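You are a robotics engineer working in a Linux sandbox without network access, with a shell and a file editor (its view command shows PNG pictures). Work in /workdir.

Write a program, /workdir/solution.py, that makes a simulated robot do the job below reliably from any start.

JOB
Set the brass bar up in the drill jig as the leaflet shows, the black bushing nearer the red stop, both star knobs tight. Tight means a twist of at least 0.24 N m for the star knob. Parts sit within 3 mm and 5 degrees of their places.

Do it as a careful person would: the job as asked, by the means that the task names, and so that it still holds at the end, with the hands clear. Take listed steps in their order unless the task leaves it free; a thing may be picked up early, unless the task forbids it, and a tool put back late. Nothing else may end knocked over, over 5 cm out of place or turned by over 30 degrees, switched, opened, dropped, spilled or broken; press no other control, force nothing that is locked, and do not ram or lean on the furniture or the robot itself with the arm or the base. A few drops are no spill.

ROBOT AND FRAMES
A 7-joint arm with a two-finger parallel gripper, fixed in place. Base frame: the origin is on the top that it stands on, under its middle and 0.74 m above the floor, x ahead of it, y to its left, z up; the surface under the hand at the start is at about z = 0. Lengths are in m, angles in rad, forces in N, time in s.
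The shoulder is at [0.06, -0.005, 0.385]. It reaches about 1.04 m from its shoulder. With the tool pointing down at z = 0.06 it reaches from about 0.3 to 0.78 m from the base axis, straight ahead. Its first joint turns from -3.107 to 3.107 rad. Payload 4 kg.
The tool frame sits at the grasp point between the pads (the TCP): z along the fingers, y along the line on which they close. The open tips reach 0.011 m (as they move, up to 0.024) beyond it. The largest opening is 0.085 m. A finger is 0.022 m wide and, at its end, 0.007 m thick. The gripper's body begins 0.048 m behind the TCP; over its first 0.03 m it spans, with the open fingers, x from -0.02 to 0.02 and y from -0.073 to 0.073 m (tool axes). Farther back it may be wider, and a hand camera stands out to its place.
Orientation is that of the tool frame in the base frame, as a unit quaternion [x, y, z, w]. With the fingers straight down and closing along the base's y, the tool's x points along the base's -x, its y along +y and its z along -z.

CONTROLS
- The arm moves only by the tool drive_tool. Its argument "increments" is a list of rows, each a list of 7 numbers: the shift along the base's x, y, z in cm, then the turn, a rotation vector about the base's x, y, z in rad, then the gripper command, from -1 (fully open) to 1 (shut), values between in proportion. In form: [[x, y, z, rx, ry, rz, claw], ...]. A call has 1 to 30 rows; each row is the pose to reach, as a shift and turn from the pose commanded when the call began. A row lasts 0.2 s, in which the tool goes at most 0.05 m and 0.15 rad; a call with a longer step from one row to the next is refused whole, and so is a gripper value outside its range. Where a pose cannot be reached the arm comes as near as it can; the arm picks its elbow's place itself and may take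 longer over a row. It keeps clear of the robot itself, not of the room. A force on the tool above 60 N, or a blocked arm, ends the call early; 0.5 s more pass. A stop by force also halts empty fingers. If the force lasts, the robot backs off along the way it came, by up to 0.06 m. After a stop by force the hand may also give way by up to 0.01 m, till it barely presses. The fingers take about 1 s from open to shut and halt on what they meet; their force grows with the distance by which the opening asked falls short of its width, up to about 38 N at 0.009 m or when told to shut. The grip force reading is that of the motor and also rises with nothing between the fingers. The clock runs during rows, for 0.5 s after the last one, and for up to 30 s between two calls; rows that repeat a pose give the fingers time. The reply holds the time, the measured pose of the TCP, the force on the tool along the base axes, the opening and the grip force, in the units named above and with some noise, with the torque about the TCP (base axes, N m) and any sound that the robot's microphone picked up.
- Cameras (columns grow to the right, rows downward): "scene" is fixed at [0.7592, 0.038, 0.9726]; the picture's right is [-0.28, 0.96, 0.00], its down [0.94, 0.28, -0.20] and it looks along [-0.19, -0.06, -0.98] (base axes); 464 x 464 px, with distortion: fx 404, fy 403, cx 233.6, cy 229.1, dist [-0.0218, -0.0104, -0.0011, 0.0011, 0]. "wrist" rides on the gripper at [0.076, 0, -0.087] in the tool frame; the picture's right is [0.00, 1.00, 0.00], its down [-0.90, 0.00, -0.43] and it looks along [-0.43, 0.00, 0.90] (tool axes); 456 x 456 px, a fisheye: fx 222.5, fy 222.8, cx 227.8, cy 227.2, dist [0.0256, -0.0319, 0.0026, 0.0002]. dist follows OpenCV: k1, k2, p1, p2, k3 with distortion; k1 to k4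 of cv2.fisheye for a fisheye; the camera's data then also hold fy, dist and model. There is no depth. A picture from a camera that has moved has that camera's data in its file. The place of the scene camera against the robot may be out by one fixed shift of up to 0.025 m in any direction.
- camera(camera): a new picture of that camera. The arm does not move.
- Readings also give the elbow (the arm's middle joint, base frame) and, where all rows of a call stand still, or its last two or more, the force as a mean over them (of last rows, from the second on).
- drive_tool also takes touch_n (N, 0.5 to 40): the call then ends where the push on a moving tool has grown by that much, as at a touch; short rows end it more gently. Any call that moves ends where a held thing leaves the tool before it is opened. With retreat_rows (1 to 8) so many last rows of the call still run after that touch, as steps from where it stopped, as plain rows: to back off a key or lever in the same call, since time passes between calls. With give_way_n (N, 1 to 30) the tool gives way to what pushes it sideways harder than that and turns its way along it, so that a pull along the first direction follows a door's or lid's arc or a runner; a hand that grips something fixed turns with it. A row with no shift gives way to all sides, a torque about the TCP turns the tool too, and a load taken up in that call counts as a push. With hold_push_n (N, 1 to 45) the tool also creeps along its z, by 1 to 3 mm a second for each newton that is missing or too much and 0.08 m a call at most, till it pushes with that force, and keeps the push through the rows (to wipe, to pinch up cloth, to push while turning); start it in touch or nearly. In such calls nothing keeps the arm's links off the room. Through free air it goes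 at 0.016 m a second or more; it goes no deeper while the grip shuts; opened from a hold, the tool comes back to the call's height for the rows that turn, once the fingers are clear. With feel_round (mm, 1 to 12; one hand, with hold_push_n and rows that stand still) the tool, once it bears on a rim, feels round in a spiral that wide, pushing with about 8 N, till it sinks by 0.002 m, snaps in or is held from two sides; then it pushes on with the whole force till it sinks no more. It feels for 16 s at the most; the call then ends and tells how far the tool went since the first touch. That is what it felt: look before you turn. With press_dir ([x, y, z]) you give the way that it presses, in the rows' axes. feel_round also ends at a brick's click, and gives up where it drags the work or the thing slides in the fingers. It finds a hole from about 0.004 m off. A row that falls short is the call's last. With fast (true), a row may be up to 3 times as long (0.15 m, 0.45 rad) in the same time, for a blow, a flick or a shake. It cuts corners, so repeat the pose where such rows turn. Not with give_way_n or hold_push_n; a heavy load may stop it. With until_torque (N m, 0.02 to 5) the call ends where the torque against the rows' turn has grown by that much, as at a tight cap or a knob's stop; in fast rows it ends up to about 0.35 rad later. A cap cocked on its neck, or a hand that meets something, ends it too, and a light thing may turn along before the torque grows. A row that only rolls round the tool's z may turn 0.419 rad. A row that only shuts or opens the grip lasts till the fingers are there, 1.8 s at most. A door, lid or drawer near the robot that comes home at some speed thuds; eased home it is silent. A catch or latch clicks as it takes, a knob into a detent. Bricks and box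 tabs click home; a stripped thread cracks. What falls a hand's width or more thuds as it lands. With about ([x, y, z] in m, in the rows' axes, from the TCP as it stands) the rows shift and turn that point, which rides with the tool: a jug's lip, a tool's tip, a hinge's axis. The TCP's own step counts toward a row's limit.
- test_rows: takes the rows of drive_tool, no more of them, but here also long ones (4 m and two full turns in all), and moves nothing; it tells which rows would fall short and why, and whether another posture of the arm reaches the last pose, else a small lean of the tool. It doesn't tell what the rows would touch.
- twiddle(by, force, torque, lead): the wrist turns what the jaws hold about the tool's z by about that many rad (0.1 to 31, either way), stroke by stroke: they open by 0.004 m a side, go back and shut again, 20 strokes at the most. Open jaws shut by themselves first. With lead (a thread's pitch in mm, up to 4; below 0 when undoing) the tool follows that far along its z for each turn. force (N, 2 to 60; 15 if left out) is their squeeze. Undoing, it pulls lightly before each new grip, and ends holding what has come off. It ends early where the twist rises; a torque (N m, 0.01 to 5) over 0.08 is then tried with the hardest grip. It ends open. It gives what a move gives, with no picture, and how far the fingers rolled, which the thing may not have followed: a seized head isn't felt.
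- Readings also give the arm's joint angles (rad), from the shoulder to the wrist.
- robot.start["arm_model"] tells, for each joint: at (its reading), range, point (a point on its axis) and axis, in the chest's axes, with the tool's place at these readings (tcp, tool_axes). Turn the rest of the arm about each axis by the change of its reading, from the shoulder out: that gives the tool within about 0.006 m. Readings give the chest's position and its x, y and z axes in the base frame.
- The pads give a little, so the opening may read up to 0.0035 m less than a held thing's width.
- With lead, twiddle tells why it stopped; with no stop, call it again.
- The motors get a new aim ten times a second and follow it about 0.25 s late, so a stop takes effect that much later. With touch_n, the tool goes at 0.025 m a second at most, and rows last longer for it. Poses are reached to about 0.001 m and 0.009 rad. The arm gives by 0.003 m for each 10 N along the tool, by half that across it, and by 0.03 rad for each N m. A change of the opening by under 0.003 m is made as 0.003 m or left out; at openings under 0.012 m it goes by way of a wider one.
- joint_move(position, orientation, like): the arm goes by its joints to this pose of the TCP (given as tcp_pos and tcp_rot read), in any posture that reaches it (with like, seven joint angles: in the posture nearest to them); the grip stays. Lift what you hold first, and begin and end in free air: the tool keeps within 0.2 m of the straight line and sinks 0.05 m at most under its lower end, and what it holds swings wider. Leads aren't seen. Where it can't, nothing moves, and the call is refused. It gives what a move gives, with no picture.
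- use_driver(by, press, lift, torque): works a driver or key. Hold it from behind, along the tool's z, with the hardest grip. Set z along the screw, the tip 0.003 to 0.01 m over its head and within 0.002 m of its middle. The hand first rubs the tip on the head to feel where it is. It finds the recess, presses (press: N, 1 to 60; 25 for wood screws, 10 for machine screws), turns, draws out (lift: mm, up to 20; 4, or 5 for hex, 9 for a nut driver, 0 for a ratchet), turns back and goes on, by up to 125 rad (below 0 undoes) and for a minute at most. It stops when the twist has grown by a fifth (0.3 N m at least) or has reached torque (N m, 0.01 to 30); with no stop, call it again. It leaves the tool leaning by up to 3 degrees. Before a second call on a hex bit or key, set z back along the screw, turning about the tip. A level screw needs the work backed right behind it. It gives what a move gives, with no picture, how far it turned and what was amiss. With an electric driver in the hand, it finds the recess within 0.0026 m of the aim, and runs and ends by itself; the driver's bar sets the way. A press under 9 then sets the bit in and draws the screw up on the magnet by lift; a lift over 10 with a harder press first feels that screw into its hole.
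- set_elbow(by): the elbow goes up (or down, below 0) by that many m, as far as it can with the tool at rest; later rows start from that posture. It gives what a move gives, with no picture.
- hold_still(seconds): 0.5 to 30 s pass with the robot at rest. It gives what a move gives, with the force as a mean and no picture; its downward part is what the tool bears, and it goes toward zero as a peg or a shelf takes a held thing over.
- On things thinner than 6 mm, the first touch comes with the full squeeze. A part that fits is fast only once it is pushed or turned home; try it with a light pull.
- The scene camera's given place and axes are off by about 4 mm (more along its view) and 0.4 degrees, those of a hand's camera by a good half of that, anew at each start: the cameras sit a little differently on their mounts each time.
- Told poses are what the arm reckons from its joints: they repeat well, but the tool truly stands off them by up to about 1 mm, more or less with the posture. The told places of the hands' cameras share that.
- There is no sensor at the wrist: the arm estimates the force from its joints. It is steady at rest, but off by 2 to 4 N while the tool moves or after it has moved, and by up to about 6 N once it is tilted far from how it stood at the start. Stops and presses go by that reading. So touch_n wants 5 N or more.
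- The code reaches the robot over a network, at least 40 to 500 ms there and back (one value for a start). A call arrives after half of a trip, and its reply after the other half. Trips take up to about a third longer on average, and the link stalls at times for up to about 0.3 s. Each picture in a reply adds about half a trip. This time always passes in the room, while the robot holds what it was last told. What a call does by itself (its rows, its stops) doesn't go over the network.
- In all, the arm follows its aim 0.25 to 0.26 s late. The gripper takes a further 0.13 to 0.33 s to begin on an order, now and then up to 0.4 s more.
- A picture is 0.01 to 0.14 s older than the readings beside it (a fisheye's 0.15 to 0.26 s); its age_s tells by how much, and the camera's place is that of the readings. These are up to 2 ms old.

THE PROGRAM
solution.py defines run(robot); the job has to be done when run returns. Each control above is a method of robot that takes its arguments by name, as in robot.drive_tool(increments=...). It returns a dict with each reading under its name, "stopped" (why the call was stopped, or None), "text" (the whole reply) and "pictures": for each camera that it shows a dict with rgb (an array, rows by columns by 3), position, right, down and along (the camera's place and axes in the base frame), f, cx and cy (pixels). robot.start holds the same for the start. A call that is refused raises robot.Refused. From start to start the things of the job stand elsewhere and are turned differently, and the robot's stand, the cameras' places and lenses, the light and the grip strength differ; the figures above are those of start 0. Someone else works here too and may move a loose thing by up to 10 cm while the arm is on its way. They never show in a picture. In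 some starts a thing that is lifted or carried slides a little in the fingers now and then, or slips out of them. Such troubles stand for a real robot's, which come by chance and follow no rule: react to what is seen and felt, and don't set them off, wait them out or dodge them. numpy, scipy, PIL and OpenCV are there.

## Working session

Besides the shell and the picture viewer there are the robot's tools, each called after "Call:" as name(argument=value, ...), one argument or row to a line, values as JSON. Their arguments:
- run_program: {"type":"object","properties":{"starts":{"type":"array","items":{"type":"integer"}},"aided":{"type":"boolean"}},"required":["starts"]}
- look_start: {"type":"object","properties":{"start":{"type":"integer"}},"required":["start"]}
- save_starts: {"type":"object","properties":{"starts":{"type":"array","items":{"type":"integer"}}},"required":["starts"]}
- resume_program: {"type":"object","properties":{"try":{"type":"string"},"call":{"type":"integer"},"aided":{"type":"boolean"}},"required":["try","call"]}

Start 0 reads:
time: 0.0
tcp_pos: [0.5122, -0.1818, 0.3438]
tcp_rot: [-0.001, 1.0, 0.0, 0.0]
wrist_force: [0.0, 0.0, 0.0]
ft_torque: [0.0, 0.0, 0.0]
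gripper_width: 0.085
grip_force: 0.0
joint angles: [0.045, 0.527, 0.696, 1.461, -0.346, 1.278, -2.456]
elbow: [0.2758, 0.0031, 0.7461]
chest position: [-0.0, -0.0003, 0.3848]
chest axes: [[1.0, 0.0004, 0.0], [-0.0004, 1.0, 0.0], [0.0, 0.0, 1.0]]
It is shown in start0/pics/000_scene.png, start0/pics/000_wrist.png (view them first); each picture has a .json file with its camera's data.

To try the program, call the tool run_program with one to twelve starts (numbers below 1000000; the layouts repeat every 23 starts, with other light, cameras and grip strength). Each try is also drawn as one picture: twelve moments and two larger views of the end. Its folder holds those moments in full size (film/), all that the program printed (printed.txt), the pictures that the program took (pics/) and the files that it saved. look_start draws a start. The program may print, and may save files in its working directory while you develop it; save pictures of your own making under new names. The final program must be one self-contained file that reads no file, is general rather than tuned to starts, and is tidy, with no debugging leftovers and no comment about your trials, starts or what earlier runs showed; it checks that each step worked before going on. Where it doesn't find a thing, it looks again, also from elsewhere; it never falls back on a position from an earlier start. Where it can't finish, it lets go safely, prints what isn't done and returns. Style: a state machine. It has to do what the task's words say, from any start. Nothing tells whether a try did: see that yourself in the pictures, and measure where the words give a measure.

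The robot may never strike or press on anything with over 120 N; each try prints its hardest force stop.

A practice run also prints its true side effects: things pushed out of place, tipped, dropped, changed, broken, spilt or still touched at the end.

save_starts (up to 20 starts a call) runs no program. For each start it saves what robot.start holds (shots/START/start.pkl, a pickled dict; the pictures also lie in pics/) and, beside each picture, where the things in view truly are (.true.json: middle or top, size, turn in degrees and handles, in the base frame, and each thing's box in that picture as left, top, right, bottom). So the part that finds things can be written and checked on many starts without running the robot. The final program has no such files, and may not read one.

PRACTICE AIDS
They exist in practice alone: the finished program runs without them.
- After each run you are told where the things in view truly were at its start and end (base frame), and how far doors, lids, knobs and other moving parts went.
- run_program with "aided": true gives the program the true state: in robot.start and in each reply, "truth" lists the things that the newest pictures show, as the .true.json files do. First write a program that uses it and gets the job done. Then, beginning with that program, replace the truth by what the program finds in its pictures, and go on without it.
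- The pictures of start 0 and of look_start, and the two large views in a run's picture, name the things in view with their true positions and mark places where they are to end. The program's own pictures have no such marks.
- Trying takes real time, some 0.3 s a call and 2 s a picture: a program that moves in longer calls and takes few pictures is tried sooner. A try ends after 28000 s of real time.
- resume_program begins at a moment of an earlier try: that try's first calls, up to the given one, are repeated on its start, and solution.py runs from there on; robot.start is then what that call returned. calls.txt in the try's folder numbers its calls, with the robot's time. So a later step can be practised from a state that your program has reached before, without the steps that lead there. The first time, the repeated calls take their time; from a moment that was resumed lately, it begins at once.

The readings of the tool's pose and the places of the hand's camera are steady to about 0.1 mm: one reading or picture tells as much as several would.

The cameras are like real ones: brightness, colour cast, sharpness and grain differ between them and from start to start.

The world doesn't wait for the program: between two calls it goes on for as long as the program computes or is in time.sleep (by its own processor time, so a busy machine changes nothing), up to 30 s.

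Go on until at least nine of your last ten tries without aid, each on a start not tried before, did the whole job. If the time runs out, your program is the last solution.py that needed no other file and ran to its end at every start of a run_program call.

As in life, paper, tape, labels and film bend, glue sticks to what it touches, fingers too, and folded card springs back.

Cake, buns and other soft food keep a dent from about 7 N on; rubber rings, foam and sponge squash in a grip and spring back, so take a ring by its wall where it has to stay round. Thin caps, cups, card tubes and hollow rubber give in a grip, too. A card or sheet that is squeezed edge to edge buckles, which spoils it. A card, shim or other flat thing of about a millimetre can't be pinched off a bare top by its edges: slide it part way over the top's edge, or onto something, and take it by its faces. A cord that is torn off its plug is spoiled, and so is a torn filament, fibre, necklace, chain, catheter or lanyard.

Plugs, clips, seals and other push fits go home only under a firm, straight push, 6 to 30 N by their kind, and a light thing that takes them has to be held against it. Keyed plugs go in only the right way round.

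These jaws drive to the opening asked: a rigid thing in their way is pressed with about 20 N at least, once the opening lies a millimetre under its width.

```bash
cd /workdir; ls -laR . | head -50; cat start0/pics/*.json
```

```text
.:
total 16
drwxr-xr-x  4 agent agent 4096 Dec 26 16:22 .
drwxr-xr-x 22 root  root  4096 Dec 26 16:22 ..
drwxr-xr-x  2 agent agent 4096 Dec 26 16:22 pics
drwxr-xr-x  3 agent agent 4096 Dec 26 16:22 start0

./pics:
total 8
drwxr-xr-x 2 agent agent 4096 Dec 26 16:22 .
drwxr-xr-x 4 agent agent 4096 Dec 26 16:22 ..

./start0:
total 12
drwxr-xr-x 3 agent agent 4096 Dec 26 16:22 .
drwxr-xr-x 4 agent agent 4096 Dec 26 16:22 ..
drwxr-xr-x 2 agent agent 4096 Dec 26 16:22 pics

./start0/pics:
total 664
drwxr-xr-x 2 agent agent   4096 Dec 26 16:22 .
drwxr-xr-x 3 agent agent   4096 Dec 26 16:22 ..
-rw-r--r-- 1 agent agent    276 Jan  1  1970 000_scene.json
-rw-r--r-- 1 agent agent 337301 Jan  1  1970 000_scene.png
-rw-r--r-- 1 agent agent    274 Jan  1  1970 000_wrist.json
-rw-r--r-- 1 agent agent 323577 Jan  1  1970 000_wrist.png
{"position": [0.7592, 0.038, 0.9726], "right": [-0.2837, 0.9589, 0.0], "down": [0.9398, 0.278, -0.1986], "along": [-0.1904, -0.0563, -0.9801], "f": 404.0, "cx": 233.6, "cy": 229.1, "fy": 403.0, "dist": [-0.0218, -0.0104, -0.0011, 0.0011, 0], "model": "radial", "age_s": 0.051}{"position": [0.4357, -0.1823, 0.4302], "right": [-0.0006, 1.0, -0.0015], "down": [0.9031, 0.0012, 0.4294], "along": [0.4294, -0.0011, -0.9031], "f": 222.5, "cx": 227.8, "cy": 227.2, "fy": 222.8, "dist": [0.0256, -0.0319, 0.0026, 0.0002], "model": "fisheye", "age_s": 0.196}
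```

View /workdir/start0/pics/000_scene.png

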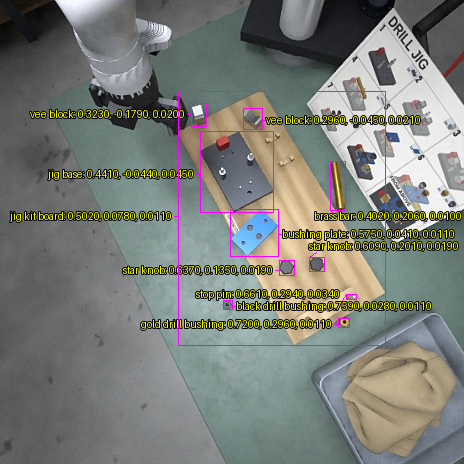

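View /workdir/start0/pics/000_wrist.png

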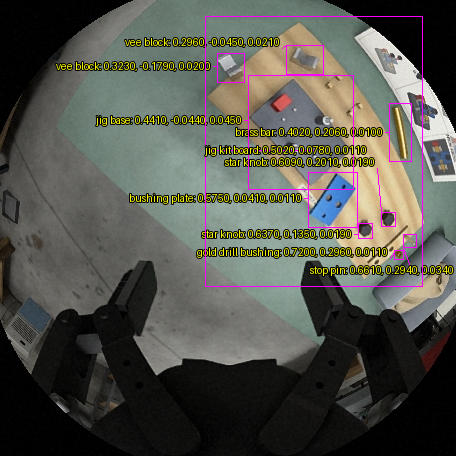

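Call:
save_starts(
  starts=[0,1,2,3,4,5,6,7,8,9,10,11,12,13,14,15,16,17,18,19],
)

```text
shots/0: start.pkl, pics/000_scene.true.json, pics/000_wrist.true.json
shots/1: start.pkl, pics/000_scene.true.json, pics/000_wrist.true.json
shots/2: start.pkl, pics/000_scene.true.json, pics/000_wrist.true.json
shots/3: start.pkl, pics/000_scene.true.json, pics/000_wrist.true.json
shots/4: start.pkl, pics/000_scene.true.json, pics/000_wrist.true.json
shots/5: start.pkl, pics/000_scene.true.json, pics/000_wrist.true.json
shots/6: start.pkl, pics/000_scene.true.json, pics/000_wrist.true.json
shots/7: start.pkl, pics/000_scene.true.json, pics/000_wrist.true.json
shots/8: start.pkl, pics/000_scene.true.json, pics/000_wrist.true.json
shots/9: start.pkl, pics/000_scene.true.json, pics/000_wrist.true.json
shots/10: start.pkl, pics/000_scene.true.json, pics/000_wrist.true.json
shots/11: start.pkl, pics/000_scene.true.json, pics/000_wrist.true.json
shots/12: start.pkl, pics/000_scene.true.json, pics/000_wrist.true.json
shots/13: start.pkl, pics/000_scene.true.json, pics/000_wrist.true.json
shots/14: start.pkl, pics/000_scene.true.json, pics/000_wrist.true.json
shots/15: start.pkl, pics/000_scene.true.json, pics/000_wrist.true.json
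shots/16: start.pkl, pics/000_scene.true.json, pics/000_wrist.true.json
shots/17: start.pkl, pics/000_scene.true.json, pics/000_wrist.true.json
shots/18: start.pkl, pics/000_scene.true.json, pics/000_wrist.true.json
shots/19: start.pkl, pics/000_scene.true.json, pics/000_wrist.true.json
```

Call:
look_start(
  start=1,
)

```text
time: 0.0
tcp_pos: [0.4585, -0.2923, 0.3445]
tcp_rot: [0.0, 1.0, -0.001, 0.001]
wrist_force: [0.0, 0.0, 0.0]
ft_torque: [0.0, 0.0, 0.0]
gripper_width: 0.0853
grip_force: 0.0
joint angles: [-0.457, 0.49, 0.286, 1.426, -0.141, 1.244, -2.386]
elbow: [0.2369, -0.0929, 0.7552]
chest position: [-0.0001, -0.0001, 0.3848]
chest axes: [[1.0, 0.0004, 0.0], [-0.0004, 1.0, 0.0], [0.0, 0.0, 1.0]]
pictures: runs/002_start1/pics/000_scene.png, runs/002_start1/pics/000_wrist.png
```

```bash
cd /workdir; cat shots/0/pics/000_scene.true.json; echo; cat shots/0/pics/000_wrist.true.json; echo; python3 -c "
import pickle
d=pickle.load(open('shots/0/start.pkl','rb'))
for k,v in d.items():
    if k!='pictures': print(k, repr(v)[:3000])
for k,v in d['pictures'].items(): print(k,{a:(b if a!='rgb' else b.shape) for a,b in v.items()})
"; nproc; free -g; python3 -V; pip list 2>/dev/null
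```

```text
{"time_s": 0.0, "things": [{"name": "vee block", "centre": [0.323, -0.179, 0.02], "size": [0.024, 0.044, 0.03], "yaw": 122.0, "tilt": 12, "foot_top_z": [0.0, 0.039], "box": [191, 103, 206, 126]}, {"name": "vee block", "centre": [0.296, -0.045, 0.021], "size": [0.024, 0.044, 0.03], "yaw": -23.0, "tilt": 0, "foot_top_z": [0.006, 0.036], "box": [243, 108, 262, 129]}, {"name": "stop pin", "centre": [0.661, 0.294, 0.034], "size": [0.01, 0.01, 0.056], "yaw": 45.0, "tilt": 0, "foot_top_z": [0.006, 0.062], "box": [346, 294, 356, 299]}, {"name": "brass bar", "centre": [0.402, 0.206, 0.01], "size": [0.12, 0.02, 0.02], "yaw": -159.0, "tilt": 0, "foot_top_z": [0.0, 0.02], "box": [330, 161, 345, 210]}, {"name": "bushing plate", "centre": [0.575, 0.041, 0.011], "size": [0.058, 0.104, 0.01], "yaw": 61.0, "tilt": 0, "foot_top_z": [0.006, 0.016], "box": [230, 209, 278, 256]}, {"name": "black drill bushing", "centre": [0.759, 0.028, 0.011], "size": [0.02, 0.02, 0.022], "yaw": 159.0, "tilt": 0, "foot_top_z": [0.0, 0.022], "box": [223, 300, 232, 309]}, {"name": "gold drill bushing", "centre": [0.72, 0.296, 0.011], "size": [0.02, 0.02, 0.022], "yaw": -47.0, "tilt": 0, "foot_top_z": [0.0, 0.022], "box": [338, 318, 349, 327]}, {"name": "star knob", "centre": [0.637, 0.135, 0.019], "size": [0.032, 0.032, 0.026], "yaw": -94.0, "tilt": 0, "foot_top_z": [0.006, 0.032], "box": [279, 260, 294, 275]}, {"name": "star knob", "centre": [0.609, 0.201, 0.019], "size": [0.032, 0.032, 0.026], "yaw": -179.0, "tilt": 0, "foot_top_z": [0.006, 0.032], "box": [309, 257, 324, 271]}, {"name": "jig base", "centre": [0.441, -0.044, 0.045], "size": [0.176, 0.11, 0.078], "yaw": 45.0, "tilt": 0, "foot_top_z": [0.006, 0.084], "box": [200, 131, 273, 212]}, {"name": "jig kit board", "centre": [0.502, 0.078, 0.011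], "size": [0.6, 0.25, 0.022], "yaw": 45.0, "tilt": 0, "foot_top_z": [0.0, 0.022], "box": [178, 91, 385, 345]}]}
{"time_s": 0.0, "things": [{"name": "vee block", "centre": [0.323, -0.179, 0.02], "size": [0.024, 0.044, 0.03], "yaw": 122.0, "tilt": 12, "foot_top_z": [0.0, 0.039], "box": [217, 53, 244, 82]}, {"name": "vee block", "centre": [0.296, -0.045, 0.021], "size": [0.024, 0.044, 0.03], "yaw": -23.0, "tilt": 0, "foot_top_z": [0.006, 0.036], "box": [286, 45, 323, 74]}, {"name": "stop pin", "centre": [0.661, 0.294, 0.034], "size": [0.01, 0.01, 0.056], "yaw": 45.0, "tilt": 0, "foot_top_z": [0.006, 0.062], "box": [403, 234, 416, 247]}, {"name": "brass bar", "centre": [0.402, 0.206, 0.01], "size": [0.12, 0.02, 0.02], "yaw": -159.0, "tilt": 0, "foot_top_z": [0.0, 0.02], "box": [389, 103, 411, 161]}, {"name": "bushing plate", "centre": [0.575, 0.041, 0.011], "size": [0.058, 0.104, 0.01], "yaw": 61.0, "tilt": 0, "foot_top_z": [0.006, 0.016], "box": [308, 172, 357, 227]}, {"name": "black drill bushing", "centre": [0.759, 0.028, 0.011], "size": [0.02, 0.02, 0.022], "yaw": 159.0, "tilt": 0, "foot_top_z": [0.0, 0.022]}, {"name": "gold drill bushing", "centre": [0.72, 0.296, 0.011], "size": [0.02, 0.02, 0.022], "yaw": -47.0, "tilt": 0, "foot_top_z": [0.0, 0.022], "box": [394, 250, 403, 259]}, {"name": "star knob", "centre": [0.637, 0.135, 0.019], "size": [0.032, 0.032, 0.026], "yaw": -94.0, "tilt": 0, "foot_top_z": [0.006, 0.032], "box": [358, 223, 372, 238]}, {"name": "star knob", "centre": [0.609, 0.201, 0.019], "size": [0.032, 0.032, 0.026], "yaw": -179.0, "tilt": 0, "foot_top_z": [0.006, 0.032], "box": [381, 212, 395, 226]}, {"name": "jig base", "centre": [0.441, -0.044, 0.045], "size": [0.176, 0.11, 0.078], "yaw": 45.0, "tilt": 0, "foot_top_z": [0.006, 0.084], "box": [248, 75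, 353, 189]}, {"name": "jig kit board", "centre": [0.502, 0.078, 0.011], "size": [0.6, 0.25, 0.022], "yaw": 45.0, "tilt": 0, "foot_top_z": [0.0, 0.022], "box": [205, 16, 422, 286]}]}
stopped None
text 'time: 0.0\ntcp_pos: [0.5122, -0.1818, 0.3438]\ntcp_rot: [-0.001, 1.0, 0.0, 0.0]\nwrist_force: [0.0, 0.0, 0.0]\nft_torque: [0.0, 0.0, 0.0]\ngripper_width: 0.085\ngrip_force: 0.0\njoint angles: [0.045, 0.527, 0.696, 1.461, -0.346, 1.278, -2.456]\nelbow: [0.2758, 0.0031, 0.7461]\nchest position: [-0.0, -0.0003, 0.3848]\nchest axes: [[1.0, 0.0004, 0.0], [-0.0004, 1.0, 0.0], [0.0, 0.0, 1.0]]'
time 0.0
tcp_pos [0.5122, -0.1818, 0.3438]
tcp_rot [-0.001, 1.0, 0.0, 0.0]
wrist_force [0.0, 0.0, 0.0]
ft_torque [0.0, 0.0, 0.0]
gripper_width 0.085
grip_force 0.0
joint angles [0.045, 0.527, 0.696, 1.461, -0.346, 1.278, -2.456]
elbow [0.2758, 0.0031, 0.7461]
chest position [-0.0, -0.0003, 0.3848]
chest axes [[1.0, 0.0004, 0.0], [-0.0004, 1.0, 0.0], [0.0, 0.0, 1.0]]
arm_model {'at': [0.04485, 0.52796, 0.69674, 1.46102, -0.3447, 1.27688, -2.4555], 'range': [[-3.05433, 3.05433], [-2.19911, 2.19911], [-3.05433, 3.05433], [0.03491, 2.53073], [-3.05433, 3.05433], [-2.04204, 2.04204], [-3.05433, 3.05433]], 'point': [[0.06, 0.0, -0.1283], [0.0602, -0.0054, 0.0], [0.1664, -0.007, 0.1818], [0.2756, 0.0028, 0.3614], [0.4335, -0.1183, 0.2991], [0.5121, -0.1823, 0.2684], [0.5123, -0.1822, 0.101]], 'axis': [[0.0, 0.0, 1.0], [-0.0448, 0.999, 0.0], [-0.5033, -0.0226, -0.8638], [0.5195, 0.791, -0.3233], [-0.7415, 0.6053, 0.2893], [0.6324, 0.7746, 0.0002], [-0.0004, 0.0001, 1.0]], 'slides': [False, False, False, False, False, False, False], 'tcp': [0.5124, -0.1822, -0.0411], 'tool_axes': [[-1.0, -0.0015, -0.0004], [-0.0015, 1.0, -0.0001], [0.0004, -0.0001, -1.0]]}
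scene {'position': array([0.7592, 0.038 , 0.9726]), 'right': array([-0.2837,  0.9589,  0.    ]), 'down': array([ 0.9398,  0.278 , -0.1986]), 'along': array([-0.1904, -0.0563, -0.9801]), 'f': 404.0, 'cx': 233.6, 'cy': 229.1, 'fy': 403.0, 'dist': array([-0.0218, -0.0104, -0.0011,  0.0011,  0.    ]), 'model': 'radial', 'age_s': 0.051, 'rgb': (464, 464, 3)}
wrist {'position': array([ 0.4357, -0.1823,  0.4302]), 'right': array([-6.0e-04,  1.0e+00, -1.5e-03]), 'down': array([0.9031, 0.0012, 0.4294]), 'along': array([ 0.4294, -0.0011, -0.9031]), 'f': 222.5, 'cx': 227.8, 'cy': 227.2, 'fy': 222.8, 'dist': array([ 0.0256, -0.0319,  0.0026,  0.0002]), 'model': 'fisheye', 'age_s': 0.196, 'rgb': (456, 456, 3)}
2
               total        used        free      shared  buff/cache   available
Mem:               3           0           3           0           0           3
Swap:              0           0           0
Python 3.13.15
```

View /workdir/runs/002_start1/pics/000_scene.png

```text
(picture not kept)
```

```bash
cd /workdir; mkdir -p v; python3 -c "
import pickle,numpy as np,cv2
for g in range(3):
    ims=[]
    for s in range(g*6,g*6+6):
        d=pickle.load(open(f'shots/{s}/start.pkl','rb'))
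        im=d['pictures']['scene']['rgb'][:,:,::-1].copy()
        im=cv2.resize(im,(600,600),interpolation=cv2.INTER_CUBIC)
        cv2.putText(im,str(s),(5,25),0,0.8,(0,0,255),2)
        ims.append(im)
    cv2.imwrite(f'v/m{g}.png',np.vstack([np.hstack(ims[:3]),np.hstack(ims[3:])]))
for s in range(20):
    d=pickle.load(open(f'shots/{s}/start.pkl','rb'))
    print(s,d['tcp_pos'],[(k,v['rgb'].shape,np.round(v['position'],3),v['f']) for k,v in d['pictures'].items()])
"; python3 -c "import torch" ; python3 -c "import sklearn"; python3 -c "import cv2,scipy,numpy;print(cv2.__version__,scipy.__version__,numpy.__version__)"; which gcc g++ cc
```

```text
0 [0.5122, -0.1818, 0.3438] [('scene', (464, 464, 3), array([0.759, 0.038, 0.973]), 404.0), ('wrist', (456, 456, 3), array([ 0.436, -0.182,  0.43 ]), 222.5)]
1 [0.4585, -0.2923, 0.3445] [('scene', (464, 464, 3), array([ 0.605, -0.138,  1.   ]), 421.5), ('wrist', (456, 456, 3), array([ 0.382, -0.292,  0.431]), 222.5)]
2 [0.5855, -0.0466, 0.2856] [('scene', (464, 464, 3), array([ 0.664, -0.194,  1.014]), 457.0), ('wrist', (456, 456, 3), array([ 0.509, -0.046,  0.372]), 222.5)]
3 [0.4484, 0.2101, 0.3422] [('scene', (464, 464, 3), array([0.587, 0.469, 1.003]), 396.7), ('wrist', (456, 456, 3), array([0.374, 0.211, 0.429]), 222.5)]
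4 [0.4255, -0.3672, 0.2865] [('scene', (464, 464, 3), array([ 0.608, -1.294,  1.326]), 614.7), ('wrist', (456, 456, 3), array([ 0.349, -0.366,  0.373]), 222.5)]
5 [0.4271, 0.3358, 0.2859] [('scene', (464, 464, 3), array([ 0.844, -0.214,  1.296]), 580.5), ('wrist', (456, 456, 3), array([0.351, 0.336, 0.373]), 222.5)]
6 [0.5437, 0.0158, 0.2878] [('scene', (464, 464, 3), array([ 1.135, -0.986,  0.84 ]), 614.7), ('wrist', (456, 456, 3), array([0.467, 0.015, 0.374]), 222.5)]
7 [0.1803, -0.385, 0.3268] [('scene', (464, 464, 3), array([ 1.11 , -0.78 ,  1.081]), 614.7), ('wrist', (456, 456, 3), array([ 0.105, -0.386,  0.413]), 222.5)]
8 [0.505, -0.2014, 0.3061] [('scene', (464, 464, 3), array([ 1.038, -0.144,  1.308]), 614.7), ('wrist', (456, 456, 3), array([ 0.429, -0.202,  0.393]), 222.5)]
9 [0.5405, -0.0582, 0.2979] [('scene', (464, 464, 3), array([ 0.823, -0.056,  0.978]), 410.3), ('wrist', (456, 456, 3), array([ 0.464, -0.059,  0.384]), 222.5)]
10 [0.4616, -0.2773, 0.2604] [('scene', (464, 464, 3), array([ 0.542, -0.741,  1.378]), 582.8), ('wrist', (456, 456, 3), array([ 0.386, -0.276,  0.347]), 222.5)]
11 [0.3342, 0.4286, 0.2821] [('scene', (464, 464, 3), array([ 0.687, -0.085,  0.992]), 416.9), ('wrist', (456, 456, 3), array([0.259, 0.429, 0.369]), 222.5)]
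12 [0.5474, -0.0215, 0.3266] [('scene', (464, 464, 3), array([ 0.424, -0.508,  0.996]), 410.0), ('wrist', (456, 456, 3), array([ 0.473, -0.022,  0.413]), 222.5)]
13 [0.5013, -0.2022, 0.3605] [('scene', (464, 464, 3), array([ 0.267, -0.785,  0.981]), 410.2), ('wrist', (456, 456, 3), array([ 0.426, -0.202,  0.447]), 222.5)]
14 [0.4877, -0.2221, 0.3199] [('scene', (464, 464, 3), array([ 0.263, -0.436,  1.02 ]), 402.1), ('wrist', (456, 456, 3), array([ 0.413, -0.222,  0.406]), 222.5)]
15 [0.4981, -0.2185, 0.3302] [('scene', (464, 464, 3), array([1.191, 0.139, 0.686]), 465.2), ('wrist', (456, 456, 3), array([ 0.423, -0.218,  0.417]), 222.5)]
16 [0.4136, 0.173, 0.2652] [('scene', (464, 464, 3), array([ 0.656, -0.098,  0.97 ]), 444.1), ('wrist', (456, 456, 3), array([0.338, 0.172, 0.352]), 222.5)]
17 [0.2969, 0.3508, 0.2871] [('scene', (464, 464, 3), array([ 0.627, -0.087,  1.041]), 419.9), ('wrist', (456, 456, 3), array([0.222, 0.35 , 0.374]), 222.5)]
18 [0.5267, 0.0027, 0.3576] [('scene', (464, 464, 3), array([ 0.402, -0.645,  1.058]), 460.1), ('wrist', (456, 456, 3), array([0.452, 0.002, 0.444]), 222.5)]
19 [0.3827, -0.3861, 0.3262] [('scene', (464, 464, 3), array([ 0.388, -0.839,  1.352]), 596.8), ('wrist', (456, 456, 3), array([ 0.308, -0.386,  0.413]), 222.5)]
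4.12.0 1.16.1 2.3.5Traceback (most recent call last):
  File "<string>", line 1, in <module>
    import torch
ModuleNotFoundError: No module named 'torch'
Traceback (most recent call last):
  File "<string>", line 1, in <module>
    import sklearn
ModuleNotFoundError: No module named 'sklearn'
which: no gcc in (/usr/local/sbin:/usr/local/bin:/usr/sbin:/usr/bin:/sbin:/bin)
which: no g++ in (/usr/local/sbin:/usr/local/bin:/usr/sbin:/usr/bin:/sbin:/bin)
which: no cc in (/usr/local/sbin:/usr/local/bin:/usr/sbin:/usr/bin:/sbin:/bin)
```

View /workdir/v/m0.png

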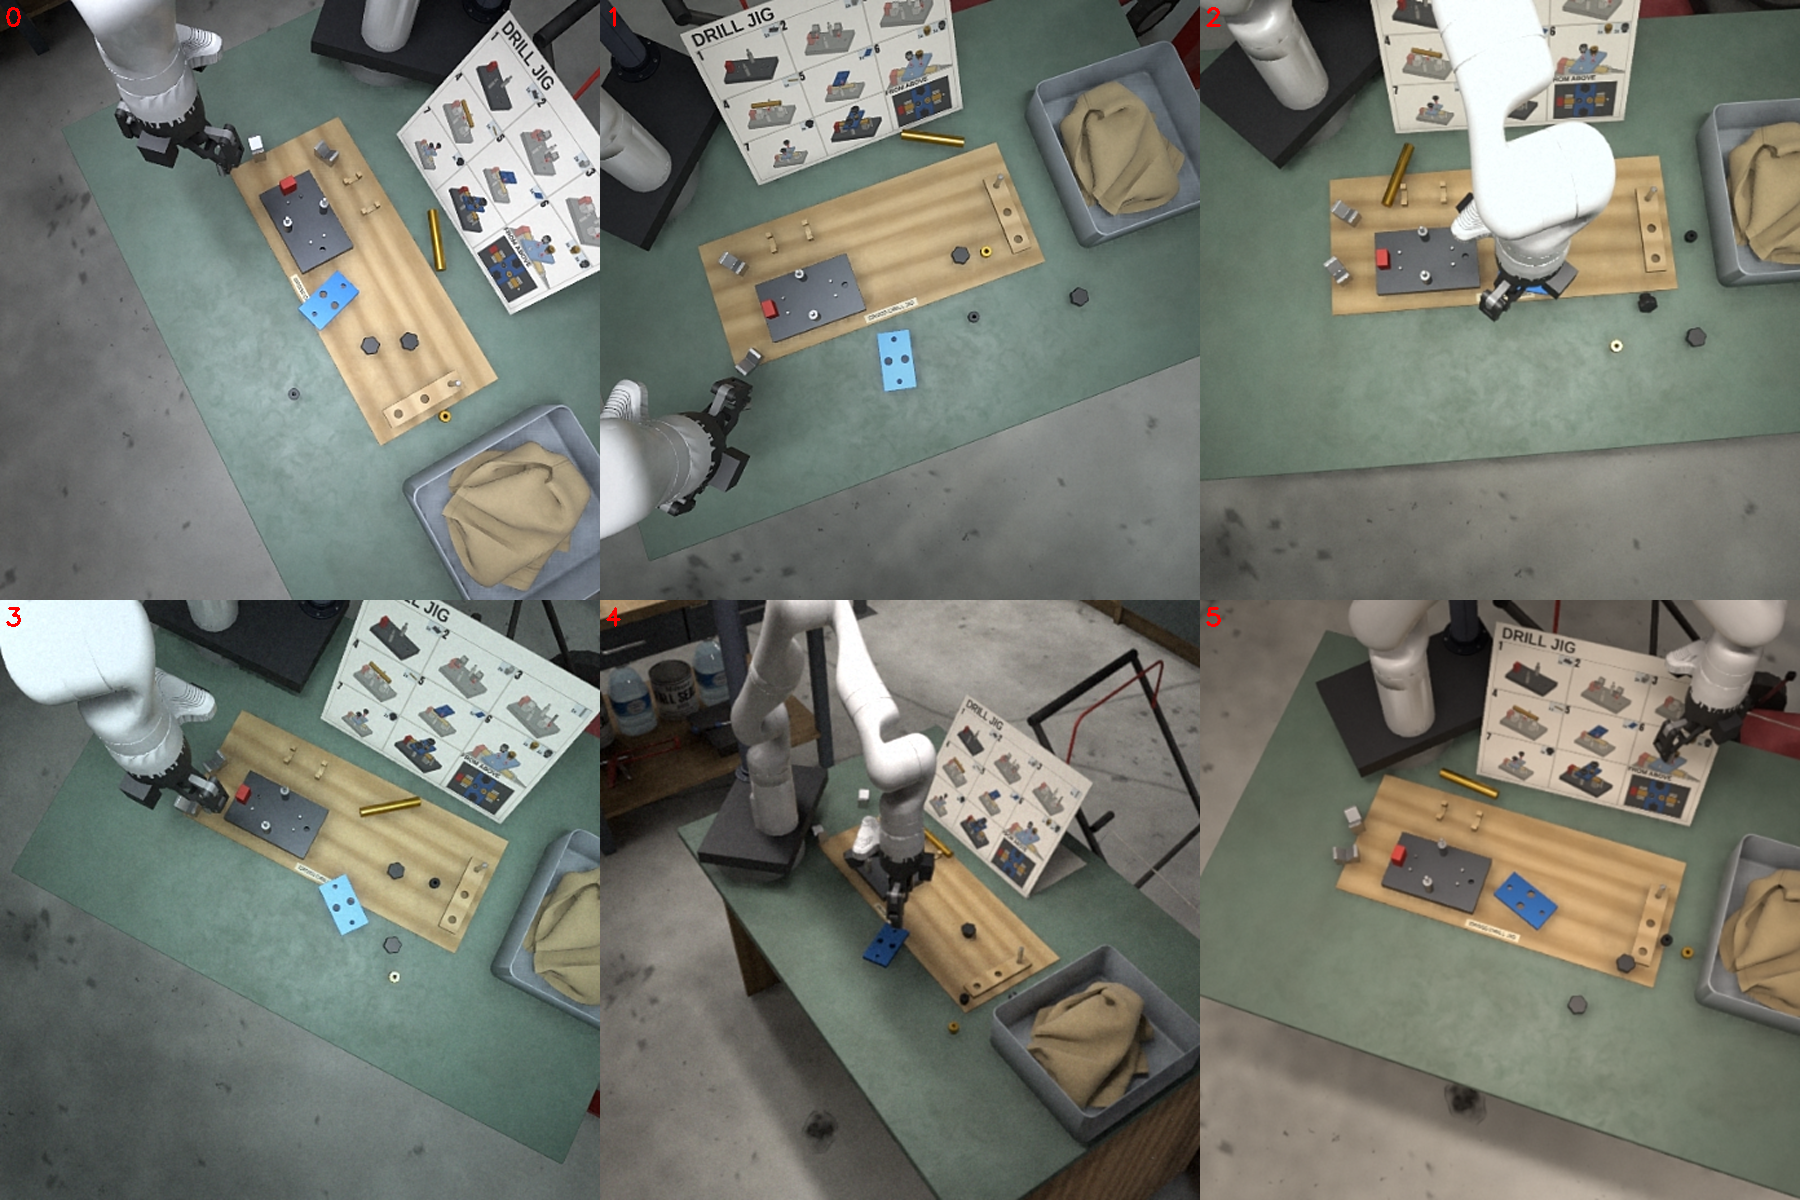

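View /workdir/v/m1.png

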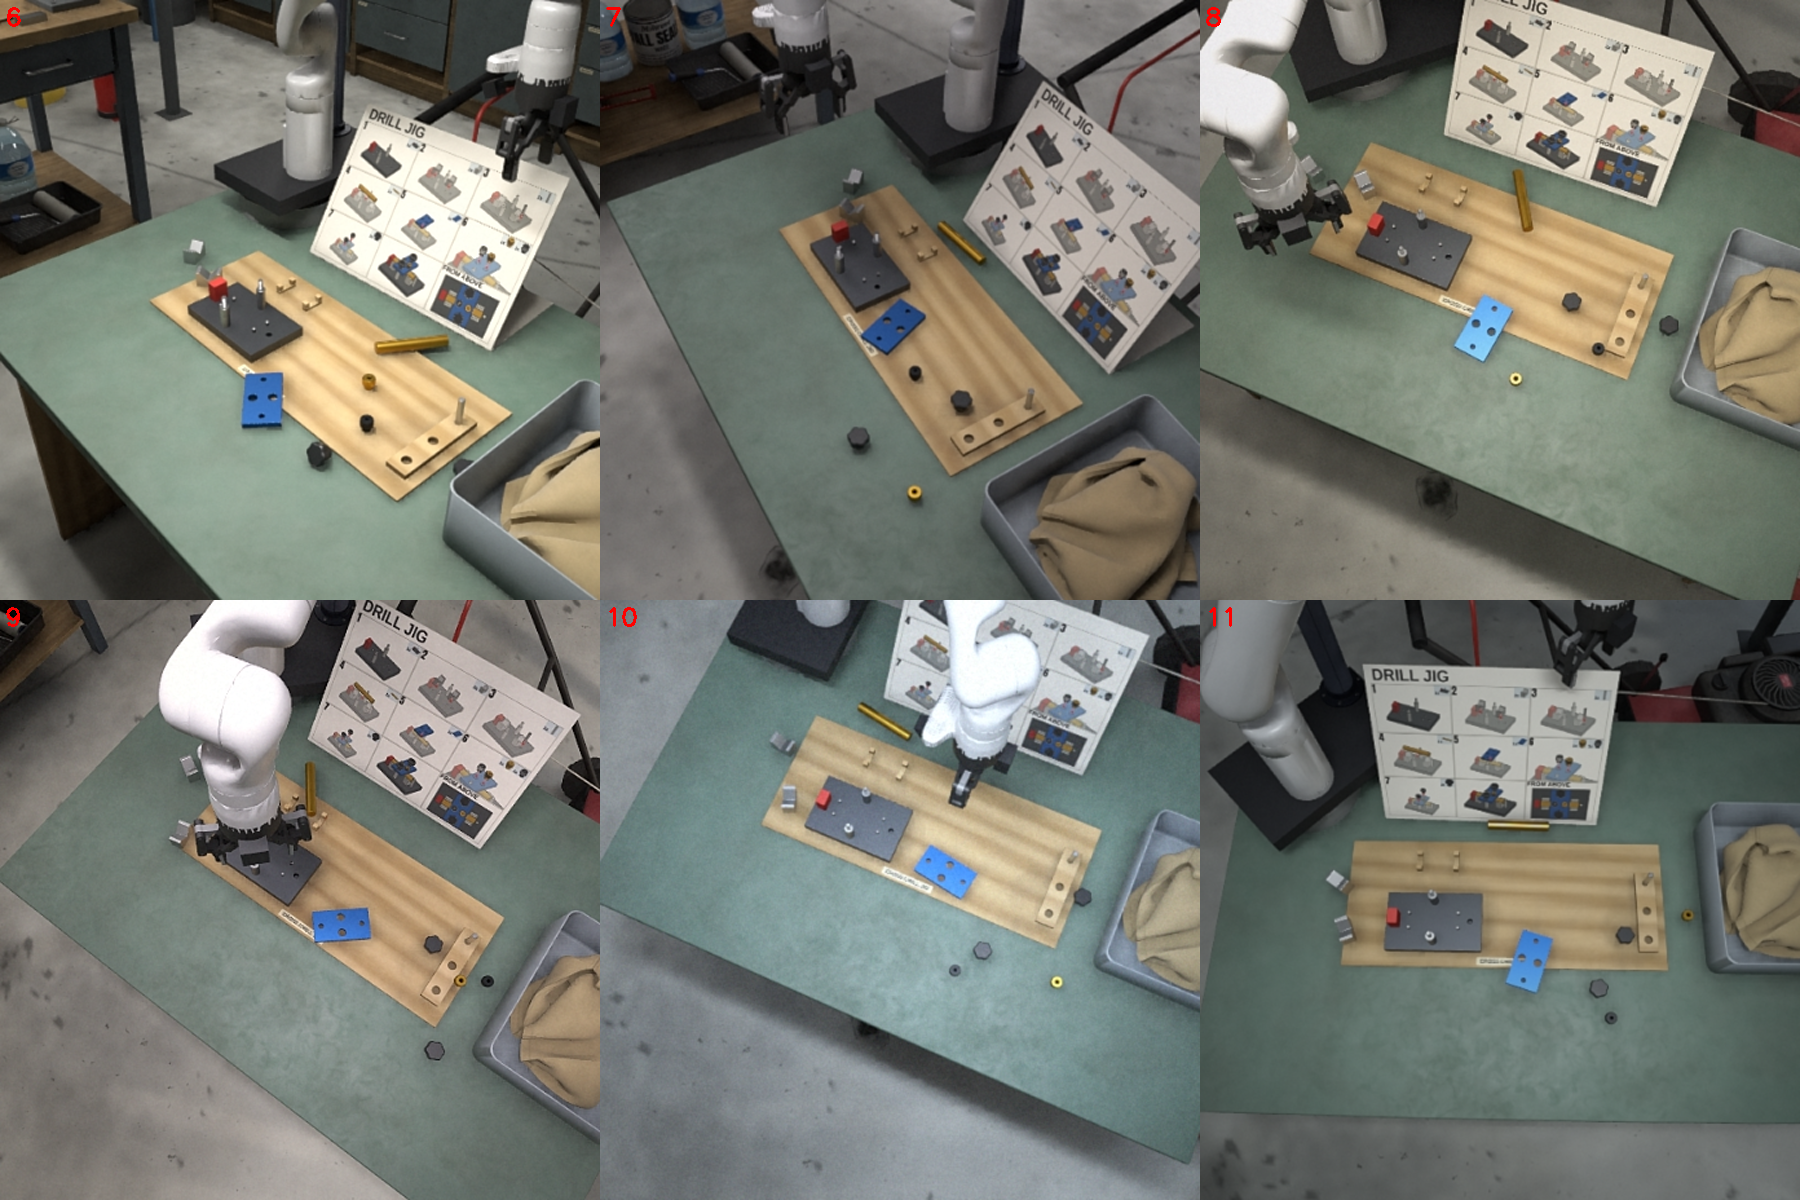

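Call:
save_starts(
  starts=[20,21,22,23,24,25,46,47],
)

```text
shots/20: start.pkl, pics/000_scene.true.json, pics/000_wrist.true.json
shots/21: start.pkl, pics/000_scene.true.json, pics/000_wrist.true.json
shots/22: start.pkl, pics/000_scene.true.json, pics/000_wrist.true.json
shots/23: start.pkl, pics/000_scene.true.json, pics/000_wrist.true.json
shots/24: start.pkl, pics/000_scene.true.json, pics/000_wrist.true.json
shots/25: start.pkl, pics/000_scene.true.json, pics/000_wrist.true.json
shots/46: start.pkl, pics/000_scene.true.json, pics/000_wrist.true.json
shots/47: start.pkl, pics/000_scene.true.json, pics/000_wrist.true.json
```

```bash
cd /workdir; cat > tr.py <<'E'
import json,sys,numpy as np,glob
def things(s):
    T={}
    for c in('scene','wrist'):
        for t in json.load(open(f'shots/{s}/pics/000_{c}.true.json'))['things']:
            T[(t['name'],tuple(t['centre']))]=t
    return list(T.values())
if __name__=='__main__':
  for s in map(int,sys.argv[1:]):
    T=things(s)
    b=[t for t in T if t['name']=='jig kit board'][0]
    a=np.radians(b['yaw']);R=np.array([[np.cos(a),-np.sin(a)],[np.sin(a),np.cos(a)]])
    print(s,'board',b['centre'][:2],b['yaw'],end=' | ')
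    for t in sorted(T,key=lambda t:t['name']):
        if t is b: continue
        p=R.T@(np.array(t['centre'][:2])-b['centre'][:2])
        print(t['name'][:7],np.round(p*1000).astype(int),int(t['centre'][2]*1000),int((t['yaw']-b['yaw']+180)%360-180),('T%d'%t['tilt'] if t['tilt'] else ''),end='; ')
    print()
E
python3 tr.py $(seq 0 19)
```

```text
0 board [0.502, 0.078] 45.0 | black d [ 146 -217] 11 114 ; brass b [ 20 161] 10 156 ; bushing [ 25 -78] 11 16 ; gold dr [308   0] 11 -92 ; jig bas [-129  -43] 45 0 ; star kn [136 -55] 19 -139 ; star kn [163  11] 19 136 ; stop pi [265  40] 34 0 ; vee blo [-308  -55] 20 77 T12; vee blo [-233   59] 21 -68 ; Traceback (most recent call last):
  File "/workdir/tr.py", line 11, in <module>
    b=[t for t in T if t['name']=='jig kit board'][0]
      ~~~~~~~~~~~~~~~~~~~~~~~~~~~~~~~~~~~~~~~~~~~~^^^
IndexError: list index out of range
```

```bash
cd /workdir; cat > tr.py <<'E'
import json,sys,numpy as np,glob
def things(s):
    T={}
    for c in('scene','wrist'):
        for t in json.load(open(f'shots/{s}/pics/000_{c}.true.json'))['things']:
            T[(t['name'],tuple(t['centre']))]=t
    return list(T.values())
if __name__=='__main__':
  for s in map(int,sys.argv[1:]):
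    T=things(s)
    bb=[t for t in T if t['name']=='jig base']
    if not bb: print(s,'nobase',[t['name'] for t in T]); continue
    b=bb[0]
    a=np.radians(b['yaw']);R=np.array([[np.cos(a),-np.sin(a)],[np.sin(a),np.cos(a)]])
    print(s,'base',b['centre'],b['yaw'],end=' | ')
    for t in sorted(T,key=lambda t:t['name']):
        if t is b: continue
        p=R.T@(np.array(t['centre'][:2])-b['centre'][:2])
        print(t['name'][:7],np.round(p*1000).astype(int),int(t['centre'][2]*1000),int((t['yaw']-b['yaw']+180)%360-180),('T%d'%t['tilt'] if t['tilt'] else ''),end='; ')
    print()
E
python3 tr.py $(seq 0 25) 46 47
```

```text
0 base [0.441, -0.044, 0.045] 45.0 | black d [ 276 -174] 11 114 ; brass b [149 204] 10 156 ; bushing [155 -35] 11 16 ; gold dr [438  43] 11 -92 ; jig kit [129  43] 11 0 ; star kn [265 -12] 19 -139 ; star kn [292  54] 19 136 ; stop pi [395  83] 34 0 ; vee blo [-179  -12] 20 77 T12; vee blo [-103  102] 21 -68 ; 
1 base [0.405, -0.08, 0.045] 45.0 | black d [ 266 -133] 11 37 ; brass b [318 215] 10 152 T131; bushing [ 109 -158] 5 -12 ; gold dr [330 -30] 17 163 ; star kn [ 458 -165] 13 48 ; star kn [282 -21] 19 122 ; stop pi [395  83] 34 0 ; vee blo [-138  -73] 21 -59 ; vee blo [-112  107] 21 39 ; 
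2 base [0.405, -0.08, 0.045] 45.0 | black d [462   8] 11 -127 ; brass b [-43 162] 16 67 ; bushing [173 -37] 11 76 ; gold dr [ 309 -173] 11 -9 ; jig kit [131  43] 11 0 ; star kn [ 444 -170] 13 157 ; star kn [ 371 -102] 14 -117 T63; stop pi [395  83] 34 0 ; vee blo [-153   -8] 21 35 ; vee blo [-137   95] 21 -127 ; 
3 base [0.343, 0.28, 0.045] 90.0 | black d [333  20] 17 -84 ; brass b [190 118] 16 -141 ; bushing [197 -96] 10 52 T5; gold dr [ 344 -176] 11 144 ; jig kit [130  43] 11 0 ; star kn [256   6] 19 12 ; star kn [ 314 -124] 13 -117 ; stop pi [395  83] 34 0 ; vee blo [-162  -66] 21 -85 ; vee blo [-157   36] 21 159 ; 
4 nobase ['vee block', 'vee block', 'stop pin', 'brass bar', 'bushing plate', 'black drill bushing', 'gold drill bushing', 'star knob', 'star knob', 'jig kit board']
5 nobase ['vee block', 'vee block', 'stop pin', 'brass bar', 'bushing plate', 'black drill bushing', 'gold drill bushing', 'star knob', 'star knob', 'drill jig leaflet', 'beige work shorts', 'jig kit board', 'washing tub', 'mower starter handle']
6 nobase ['vee block', 'vee block', 'stop pin', 'brass bar', 'bushing plate', 'black drill bushing', 'gold drill bushing', 'star knob', 'star knob', 'drill jig leaflet', 'mower starter handle', 'mower bail', 'jig kit board']
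7 base [0.23, -0.343, 0.045] 0.0 | black d [253 -36] 17 -125 ; brass b [ 40 194] 10 7 ; bushing [147 -14] 11 20 ; gold dr [ 431 -145] 11 -32 ; jig kit [130  43] 11 0 ; star kn [337  -3] 19 -101 ; star kn [ 310 -171] 13 -36 ; stop pi [395  83] 34 0 ; vee blo [-208  100] 15 -147 ; vee blo [-129   55] 21 121 ; 
8 base [0.441, -0.044, 0.045] 45.0 | black d [366 -54] 17 163 ; brass b [141 159] 16 -59 ; bushing [173 -92] 10 174 T5; gold dr [ 257 -156] 11 -102 ; jig kit [129  43] 11 0 ; star kn [295   5] 19 -57 ; star kn [462  32] 13 -161 ; stop pi [395  83] 34 0 ; vee blo [-134   74] 21 49 ; vee blo [-240   68] 15 64 ; 
9 base [0.441, -0.045, 0.045] 45.0 | black d [462  42] 11 69 ; brass b [-22 170] 16 127 T7; bushing [190 -25] 11 130 ; gold dr [420  11] 17 20 T1; jig kit [130  44] 11 0 ; star kn [ 447 -117] 13 -62 ; star kn [346  39] 19 77 ; stop pi [395  83] 34 0 ; vee blo [-248   64] 15 -120 ; vee blo [-166  -60] 21 -168 ; 
10 base [0.28, -0.343, 0.045] 0.0 | black d [ 278 -194] 11 -166 ; brass b [-39 207] 10 -11 ; bushing [190 -29] 11 -99 ; drill j [146 353] 133 0 ; gold dr [ 453 -140] 11 -112 ; jig kit [130  43] 11 0 ; star kn [440  25] 13 146 ; star kn [ 310 -141] 13 -135 ; stop pi [395  83] 34 0 ; vee blo [-199   81] 15 -97 ; vee blo [-137  -18] 21 -158 ; 
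11 nobase ['vee block', 'vee block', 'stop pin', 'brass bar', 'bushing plate', 'black drill bushing', 'gold drill bushing', 'star knob', 'star knob', 'drill jig leaflet', 'mower starter handle', 'mower bail', 'jig kit board']
12 nobase ['vee block', 'vee block', 'stop pin', 'brass bar', 'bushing plate', 'black drill bushing', 'gold drill bushing', 'star knob', 'star knob', 'drill jig leaflet', 'mower starter handle', 'mower bail', 'jig kit board']
13 base [0.28, -0.343, 0.045] 0.0 | black d [338  53] 17 -13 ; brass b [-80 139] 16 -100 ; bushing [192 -43] 11 161 ; drill j [156 320] 133 -1 ; gold dr [ 326 -205] 11 44 ; jig kit [130  43] 11 0 ; star kn [ 266 -192] 13 -48 ; star kn [280   2] 19 -162 ; stop pi [395  83] 34 0 ; vee blo [-229  108] 15 175 ; vee blo [-161  -94] 19 -70 T12; 
14 base [0.28, -0.243, 0.045] 0.0 | black d [267 -34] 17 -122 ; brass b [284 198] 10 -159 ; bushing [ 159 -212] 5 -29 ; drill j [ 83 352] 133 0 ; gold dr [ 334 -135] 11 -74 ; jig kit [130  43] 11 0 ; star kn [363 -15] 19 -103 ; star kn [ 272 -136] 13 -81 ; stop pi [395  83] 34 0 ; vee blo [-184  -68] 18 -11 T21; vee blo [-214   91] 15 42 ; 
15 base [0.441, -0.045, 0.045] 45.0 | black d [466  26] 11 -7 ; brass b [201 119] 16 179 ; bushing [185 -23] 11 -124 ; gold dr [271  23] 17 -108 ; jig kit [130  44] 11 0 ; star kn [448 -92] 13 -71 ; star kn [ 300 -188] 13 -178 ; stop pi [395  83] 34 0 ; vee blo [-180    7] 19 -64 T11; vee blo [-132  -66] 21 -44 ; 
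16 base [0.37, 0.026, 0.045] 45.0 | black d [ 274 -107] 10 0 T90; brass b [167 167] 16 -109 ; bushing [157 -91] 10 -16 T5; drill j [130 321] 133 6 ; gold dr [332 -91] 11 -175 ; jig kit [130  44] 11 0 ; star kn [247  30] 19 19 ; star kn [461  57] 13 -13 ; stop pi [395  83] 34 0 ; vee blo [-177  -62] 20 -26 T15; vee blo [-168   36] 21 110 ; 
17 nobase ['vee block', 'vee block', 'stop pin', 'brass bar', 'bushing plate', 'black drill bushing', 'gold drill bushing', 'star knob', 'star knob', 'drill jig leaflet', 'mower starter handle', 'mower bail', 'jig kit board']
18 nobase ['vee block', 'vee block', 'stop pin', 'brass bar', 'bushing plate', 'black drill bushing', 'gold drill bushing', 'star knob', 'star knob', 'drill jig leaflet', 'mower starter handle', 'mower bail']
19 base [0.28, -0.343, 0.045] 0.0 | black d [357  44] 17 -71 ; brass b [ 46 154] 16 -65 ; bushing [176  -1] 11 63 ; gold dr [ 448 -141] 11 -38 ; jig kit [130  43] 11 0 ; star kn [ 265 -147] 13 167 ; star kn [337 -15] 19 -26 ; stop pi [395  83] 34 0 ; vee blo [-232  107] 15 155 ; vee blo [-177 -144] 15 -54 ; 
20 base [0.309, -0.016, 0.045] -45.0 | black d [292  23] 17 140 ; brass b [164 117] 16 158 ; bushing [ 223 -217] 5 81 ; drill j [ 40 316] 133 7 ; gold dr [317 -24] 17 35 ; jig kit [130  42] 11 0 ; star kn [453  -5] 13 167 ; star kn [ 424 -125] 13 -170 ; stop pi [395  83] 34 0 ; vee blo [-222   88] 15 -69 ; vee blo [-185  -41] 18 -176 T15; 
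21 base [0.441, -0.044, 0.045] 45.0 | black d [ 456 -127] 11 62 ; brass b [ 72 175] 15 126 T6; bushing [220 -15] 11 -5 ; gold dr [455  21] 10 91 T90; jig kit [129  43] 11 0 ; star kn [317 -47] 19 121 ; star kn [386 -81] 19 149 ; stop pi [395  83] 34 0 ; vee blo [-153  -37] 21 50 ; vee blo [-160   35] 21 144 ; 
22 base [0.405, -0.009, 0.045] 45.0 | black d [ 395 -172] 11 147 ; brass b [ 25 164] 16 -107 ; bushing [138 -80] 11 -174 ; gold dr [265 -28] 17 138 ; jig kit [130  42] 11 0 ; star kn [ 251 -115] 16 -7 T90; star kn [ 345 -126] 13 128 ; stop pi [395  83] 34 0 ; vee blo [-186   19] 18 5 T15; vee blo [-232  105] 15 -20 ; 
23 base [0.441, -0.044, 0.045] 45.0 | black d [ 276 -174] 11 114 ; brass b [149 204] 10 156 ; bushing [155 -35] 11 16 ; gold dr [438  43] 11 -92 ; jig kit [129  43] 11 0 ; star kn [265 -12] 19 -139 ; star kn [292  54] 19 136 ; stop pi [395  83] 34 0 ; vee blo [-179  -12] 20 77 T12; vee blo [-103  102] 21 -68 ; 
24 base [0.405, -0.08, 0.045] 45.0 | black d [ 265 -134] 11 37 ; brass b [317 214] 10 152 T131; bushing [ 108 -159] 5 -12 ; drill j [182 344] 133 2 ; gold dr [330 -30] 17 162 ; jig kit [130  42] 11 0 ; star kn [ 457 -166] 13 48 ; star kn [282 -21] 19 122 ; stop pi [395  83] 34 0 ; vee blo [-138  -73] 21 -59 ; vee blo [-112  107] 21 39 ; 
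25 base [0.405, -0.08, 0.045] 45.0 | black d [462   8] 11 -127 ; brass b [-43 162] 16 67 ; bushing [173 -37] 11 76 ; gold dr [ 309 -173] 11 -9 ; jig kit [131  43] 11 0 ; star kn [ 444 -170] 13 157 ; star kn [ 371 -102] 14 -117 T63; stop pi [395  83] 34 0 ; vee blo [-153   -8] 21 35 ; vee blo [-137   95] 21 -127 ; 
46 base [0.441, -0.044, 0.045] 45.0 | black d [ 276 -174] 11 114 ; brass b [149 204] 10 156 ; bushing [155 -35] 11 16 ; gold dr [438  43] 11 -92 ; jig kit [129  43] 11 0 ; star kn [265 -12] 19 -139 ; star kn [292  54] 19 136 ; stop pi [395  83] 34 0 ; vee blo [-179  -12] 20 77 T12; vee blo [-103  102] 21 -68 ; 
47 base [0.405, -0.08, 0.045] 45.0 | black d [ 266 -133] 11 37 ; brass b [318 215] 10 152 T131; bushing [ 109 -158] 5 -12 ; gold dr [330 -30] 17 163 ; jig kit [131  43] 11 0 ; star kn [ 458 -165] 13 48 ; star kn [282 -21] 19 122 ; stop pi [395  83] 34 0 ; vee blo [-138  -73] 21 -59 ; vee blo [-112  107] 21 39 ; 
```

```bash
cd /workdir; grep -o '{"name": "drill jig leaflet[^}]*}' shots/10/pics/*.true.json; cat > lib0.py <<'E'
import numpy as np, cv2
from scipy.spatial.transform import Rotation as Rot
def down(yaw):
    return Rot.from_euler('z',yaw)*Rot.from_quat([0,1,0,0])
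class Arm:
    def __init__(s,robot):
        s.r=robot; s.last=robot.start; s.p=np.array(s.last['tcp_pos']); s.R=Rot.from_quat(s.last['tcp_rot']); s.g=-1
    def go(s,p,R=None,g=None,step=0.045,hold=0,**kw):
        R=s.R if R is None else R; p=np.array(p,float)
        if g is not None: s.g=g
        while True:
            d=p-s.p; w=(R*s.R.inv()).as_rotvec()
            n=max(1,int(np.ceil(max(np.linalg.norm(d)/step,np.linalg.norm(w)/0.14))))
            m=min(n,30-hold)
            rows=[[*(100*d*k/n),*(w*k/n),s.g] for k in range(1,m+1)]
            rows+= [rows[-1]]*hold
            s.last=s.r.drive_tool(increments=[[float(x) for x in r] for r in rows],**kw)
            if s.last['stopped']:
                s.p=np.array(s.last['tcp_pos']); s.R=Rot.from_quat(s.last['tcp_rot']); return s.last
            s.p=s.p+d*m/n; s.R=Rot.from_rotvec(w*m/n)*s.R
            if m==n: return s.last
CAMP=np.array([0.076,0,-0.087])
def view(target,dist,yaw,pitch):
    # camera looks at target from dist; pitch = angle of the view from straight down, towards yaw
    R=down(yaw)*Rot.from_euler('y',np.radians(25.4)-pitch)
    al=R.apply([-0.43,0,0.9]); al/=np.linalg.norm(al)
    return np.array(target)-dist*al-R.apply(CAMP),R
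E
cat lib0.py > solution.py; cat >> solution.py <<'E'
def run(robot):
    a=Arm(robot)
    print(robot.start['truth'])
    c=np.array([0.426,0.01,0.133])
    up=np.array([0,0.6,0.8])
    p,R=view(c,0.33,np.pi/2,np.radians(50)); print(p)
    r=a.go(p,R); print(r['text'],r.keys(),r['pictures'].keys())
    r=robot.camera(camera='wrist'); print(r['text'])
    for j in (1,0,-1):
        for i in (-1,0,1):
            t=c+np.array([0.125*i,0,0])+up*(0.085*j+0.0)
            p,R=view(t,0.19,np.pi/2,np.radians(50))
            r=a.go(p,R); print(r['stopped'],r['tcp_pos'],p)
            robot.camera(camera='wrist')
E
```

```text
shots/10/pics/000_scene.true.json:{"name": "drill jig leaflet", "centre": [0.426, 0.01, 0.133], "size": [0.42, 0.193, 0.265], "yaw": 0.0, "tilt": 0, "foot_top_z": [0.0, 0.265], "box": [219, -9, 425, 136]}
shots/10/pics/000_wrist.true.json:{"name": "drill jig leaflet", "centre": [0.426, 0.01, 0.133], "size": [0.42, 0.193, 0.265], "yaw": 0.0, "tilt": 0, "foot_top_z": [0.0, 0.265], "box": [284, -12, 458, 403]}
```

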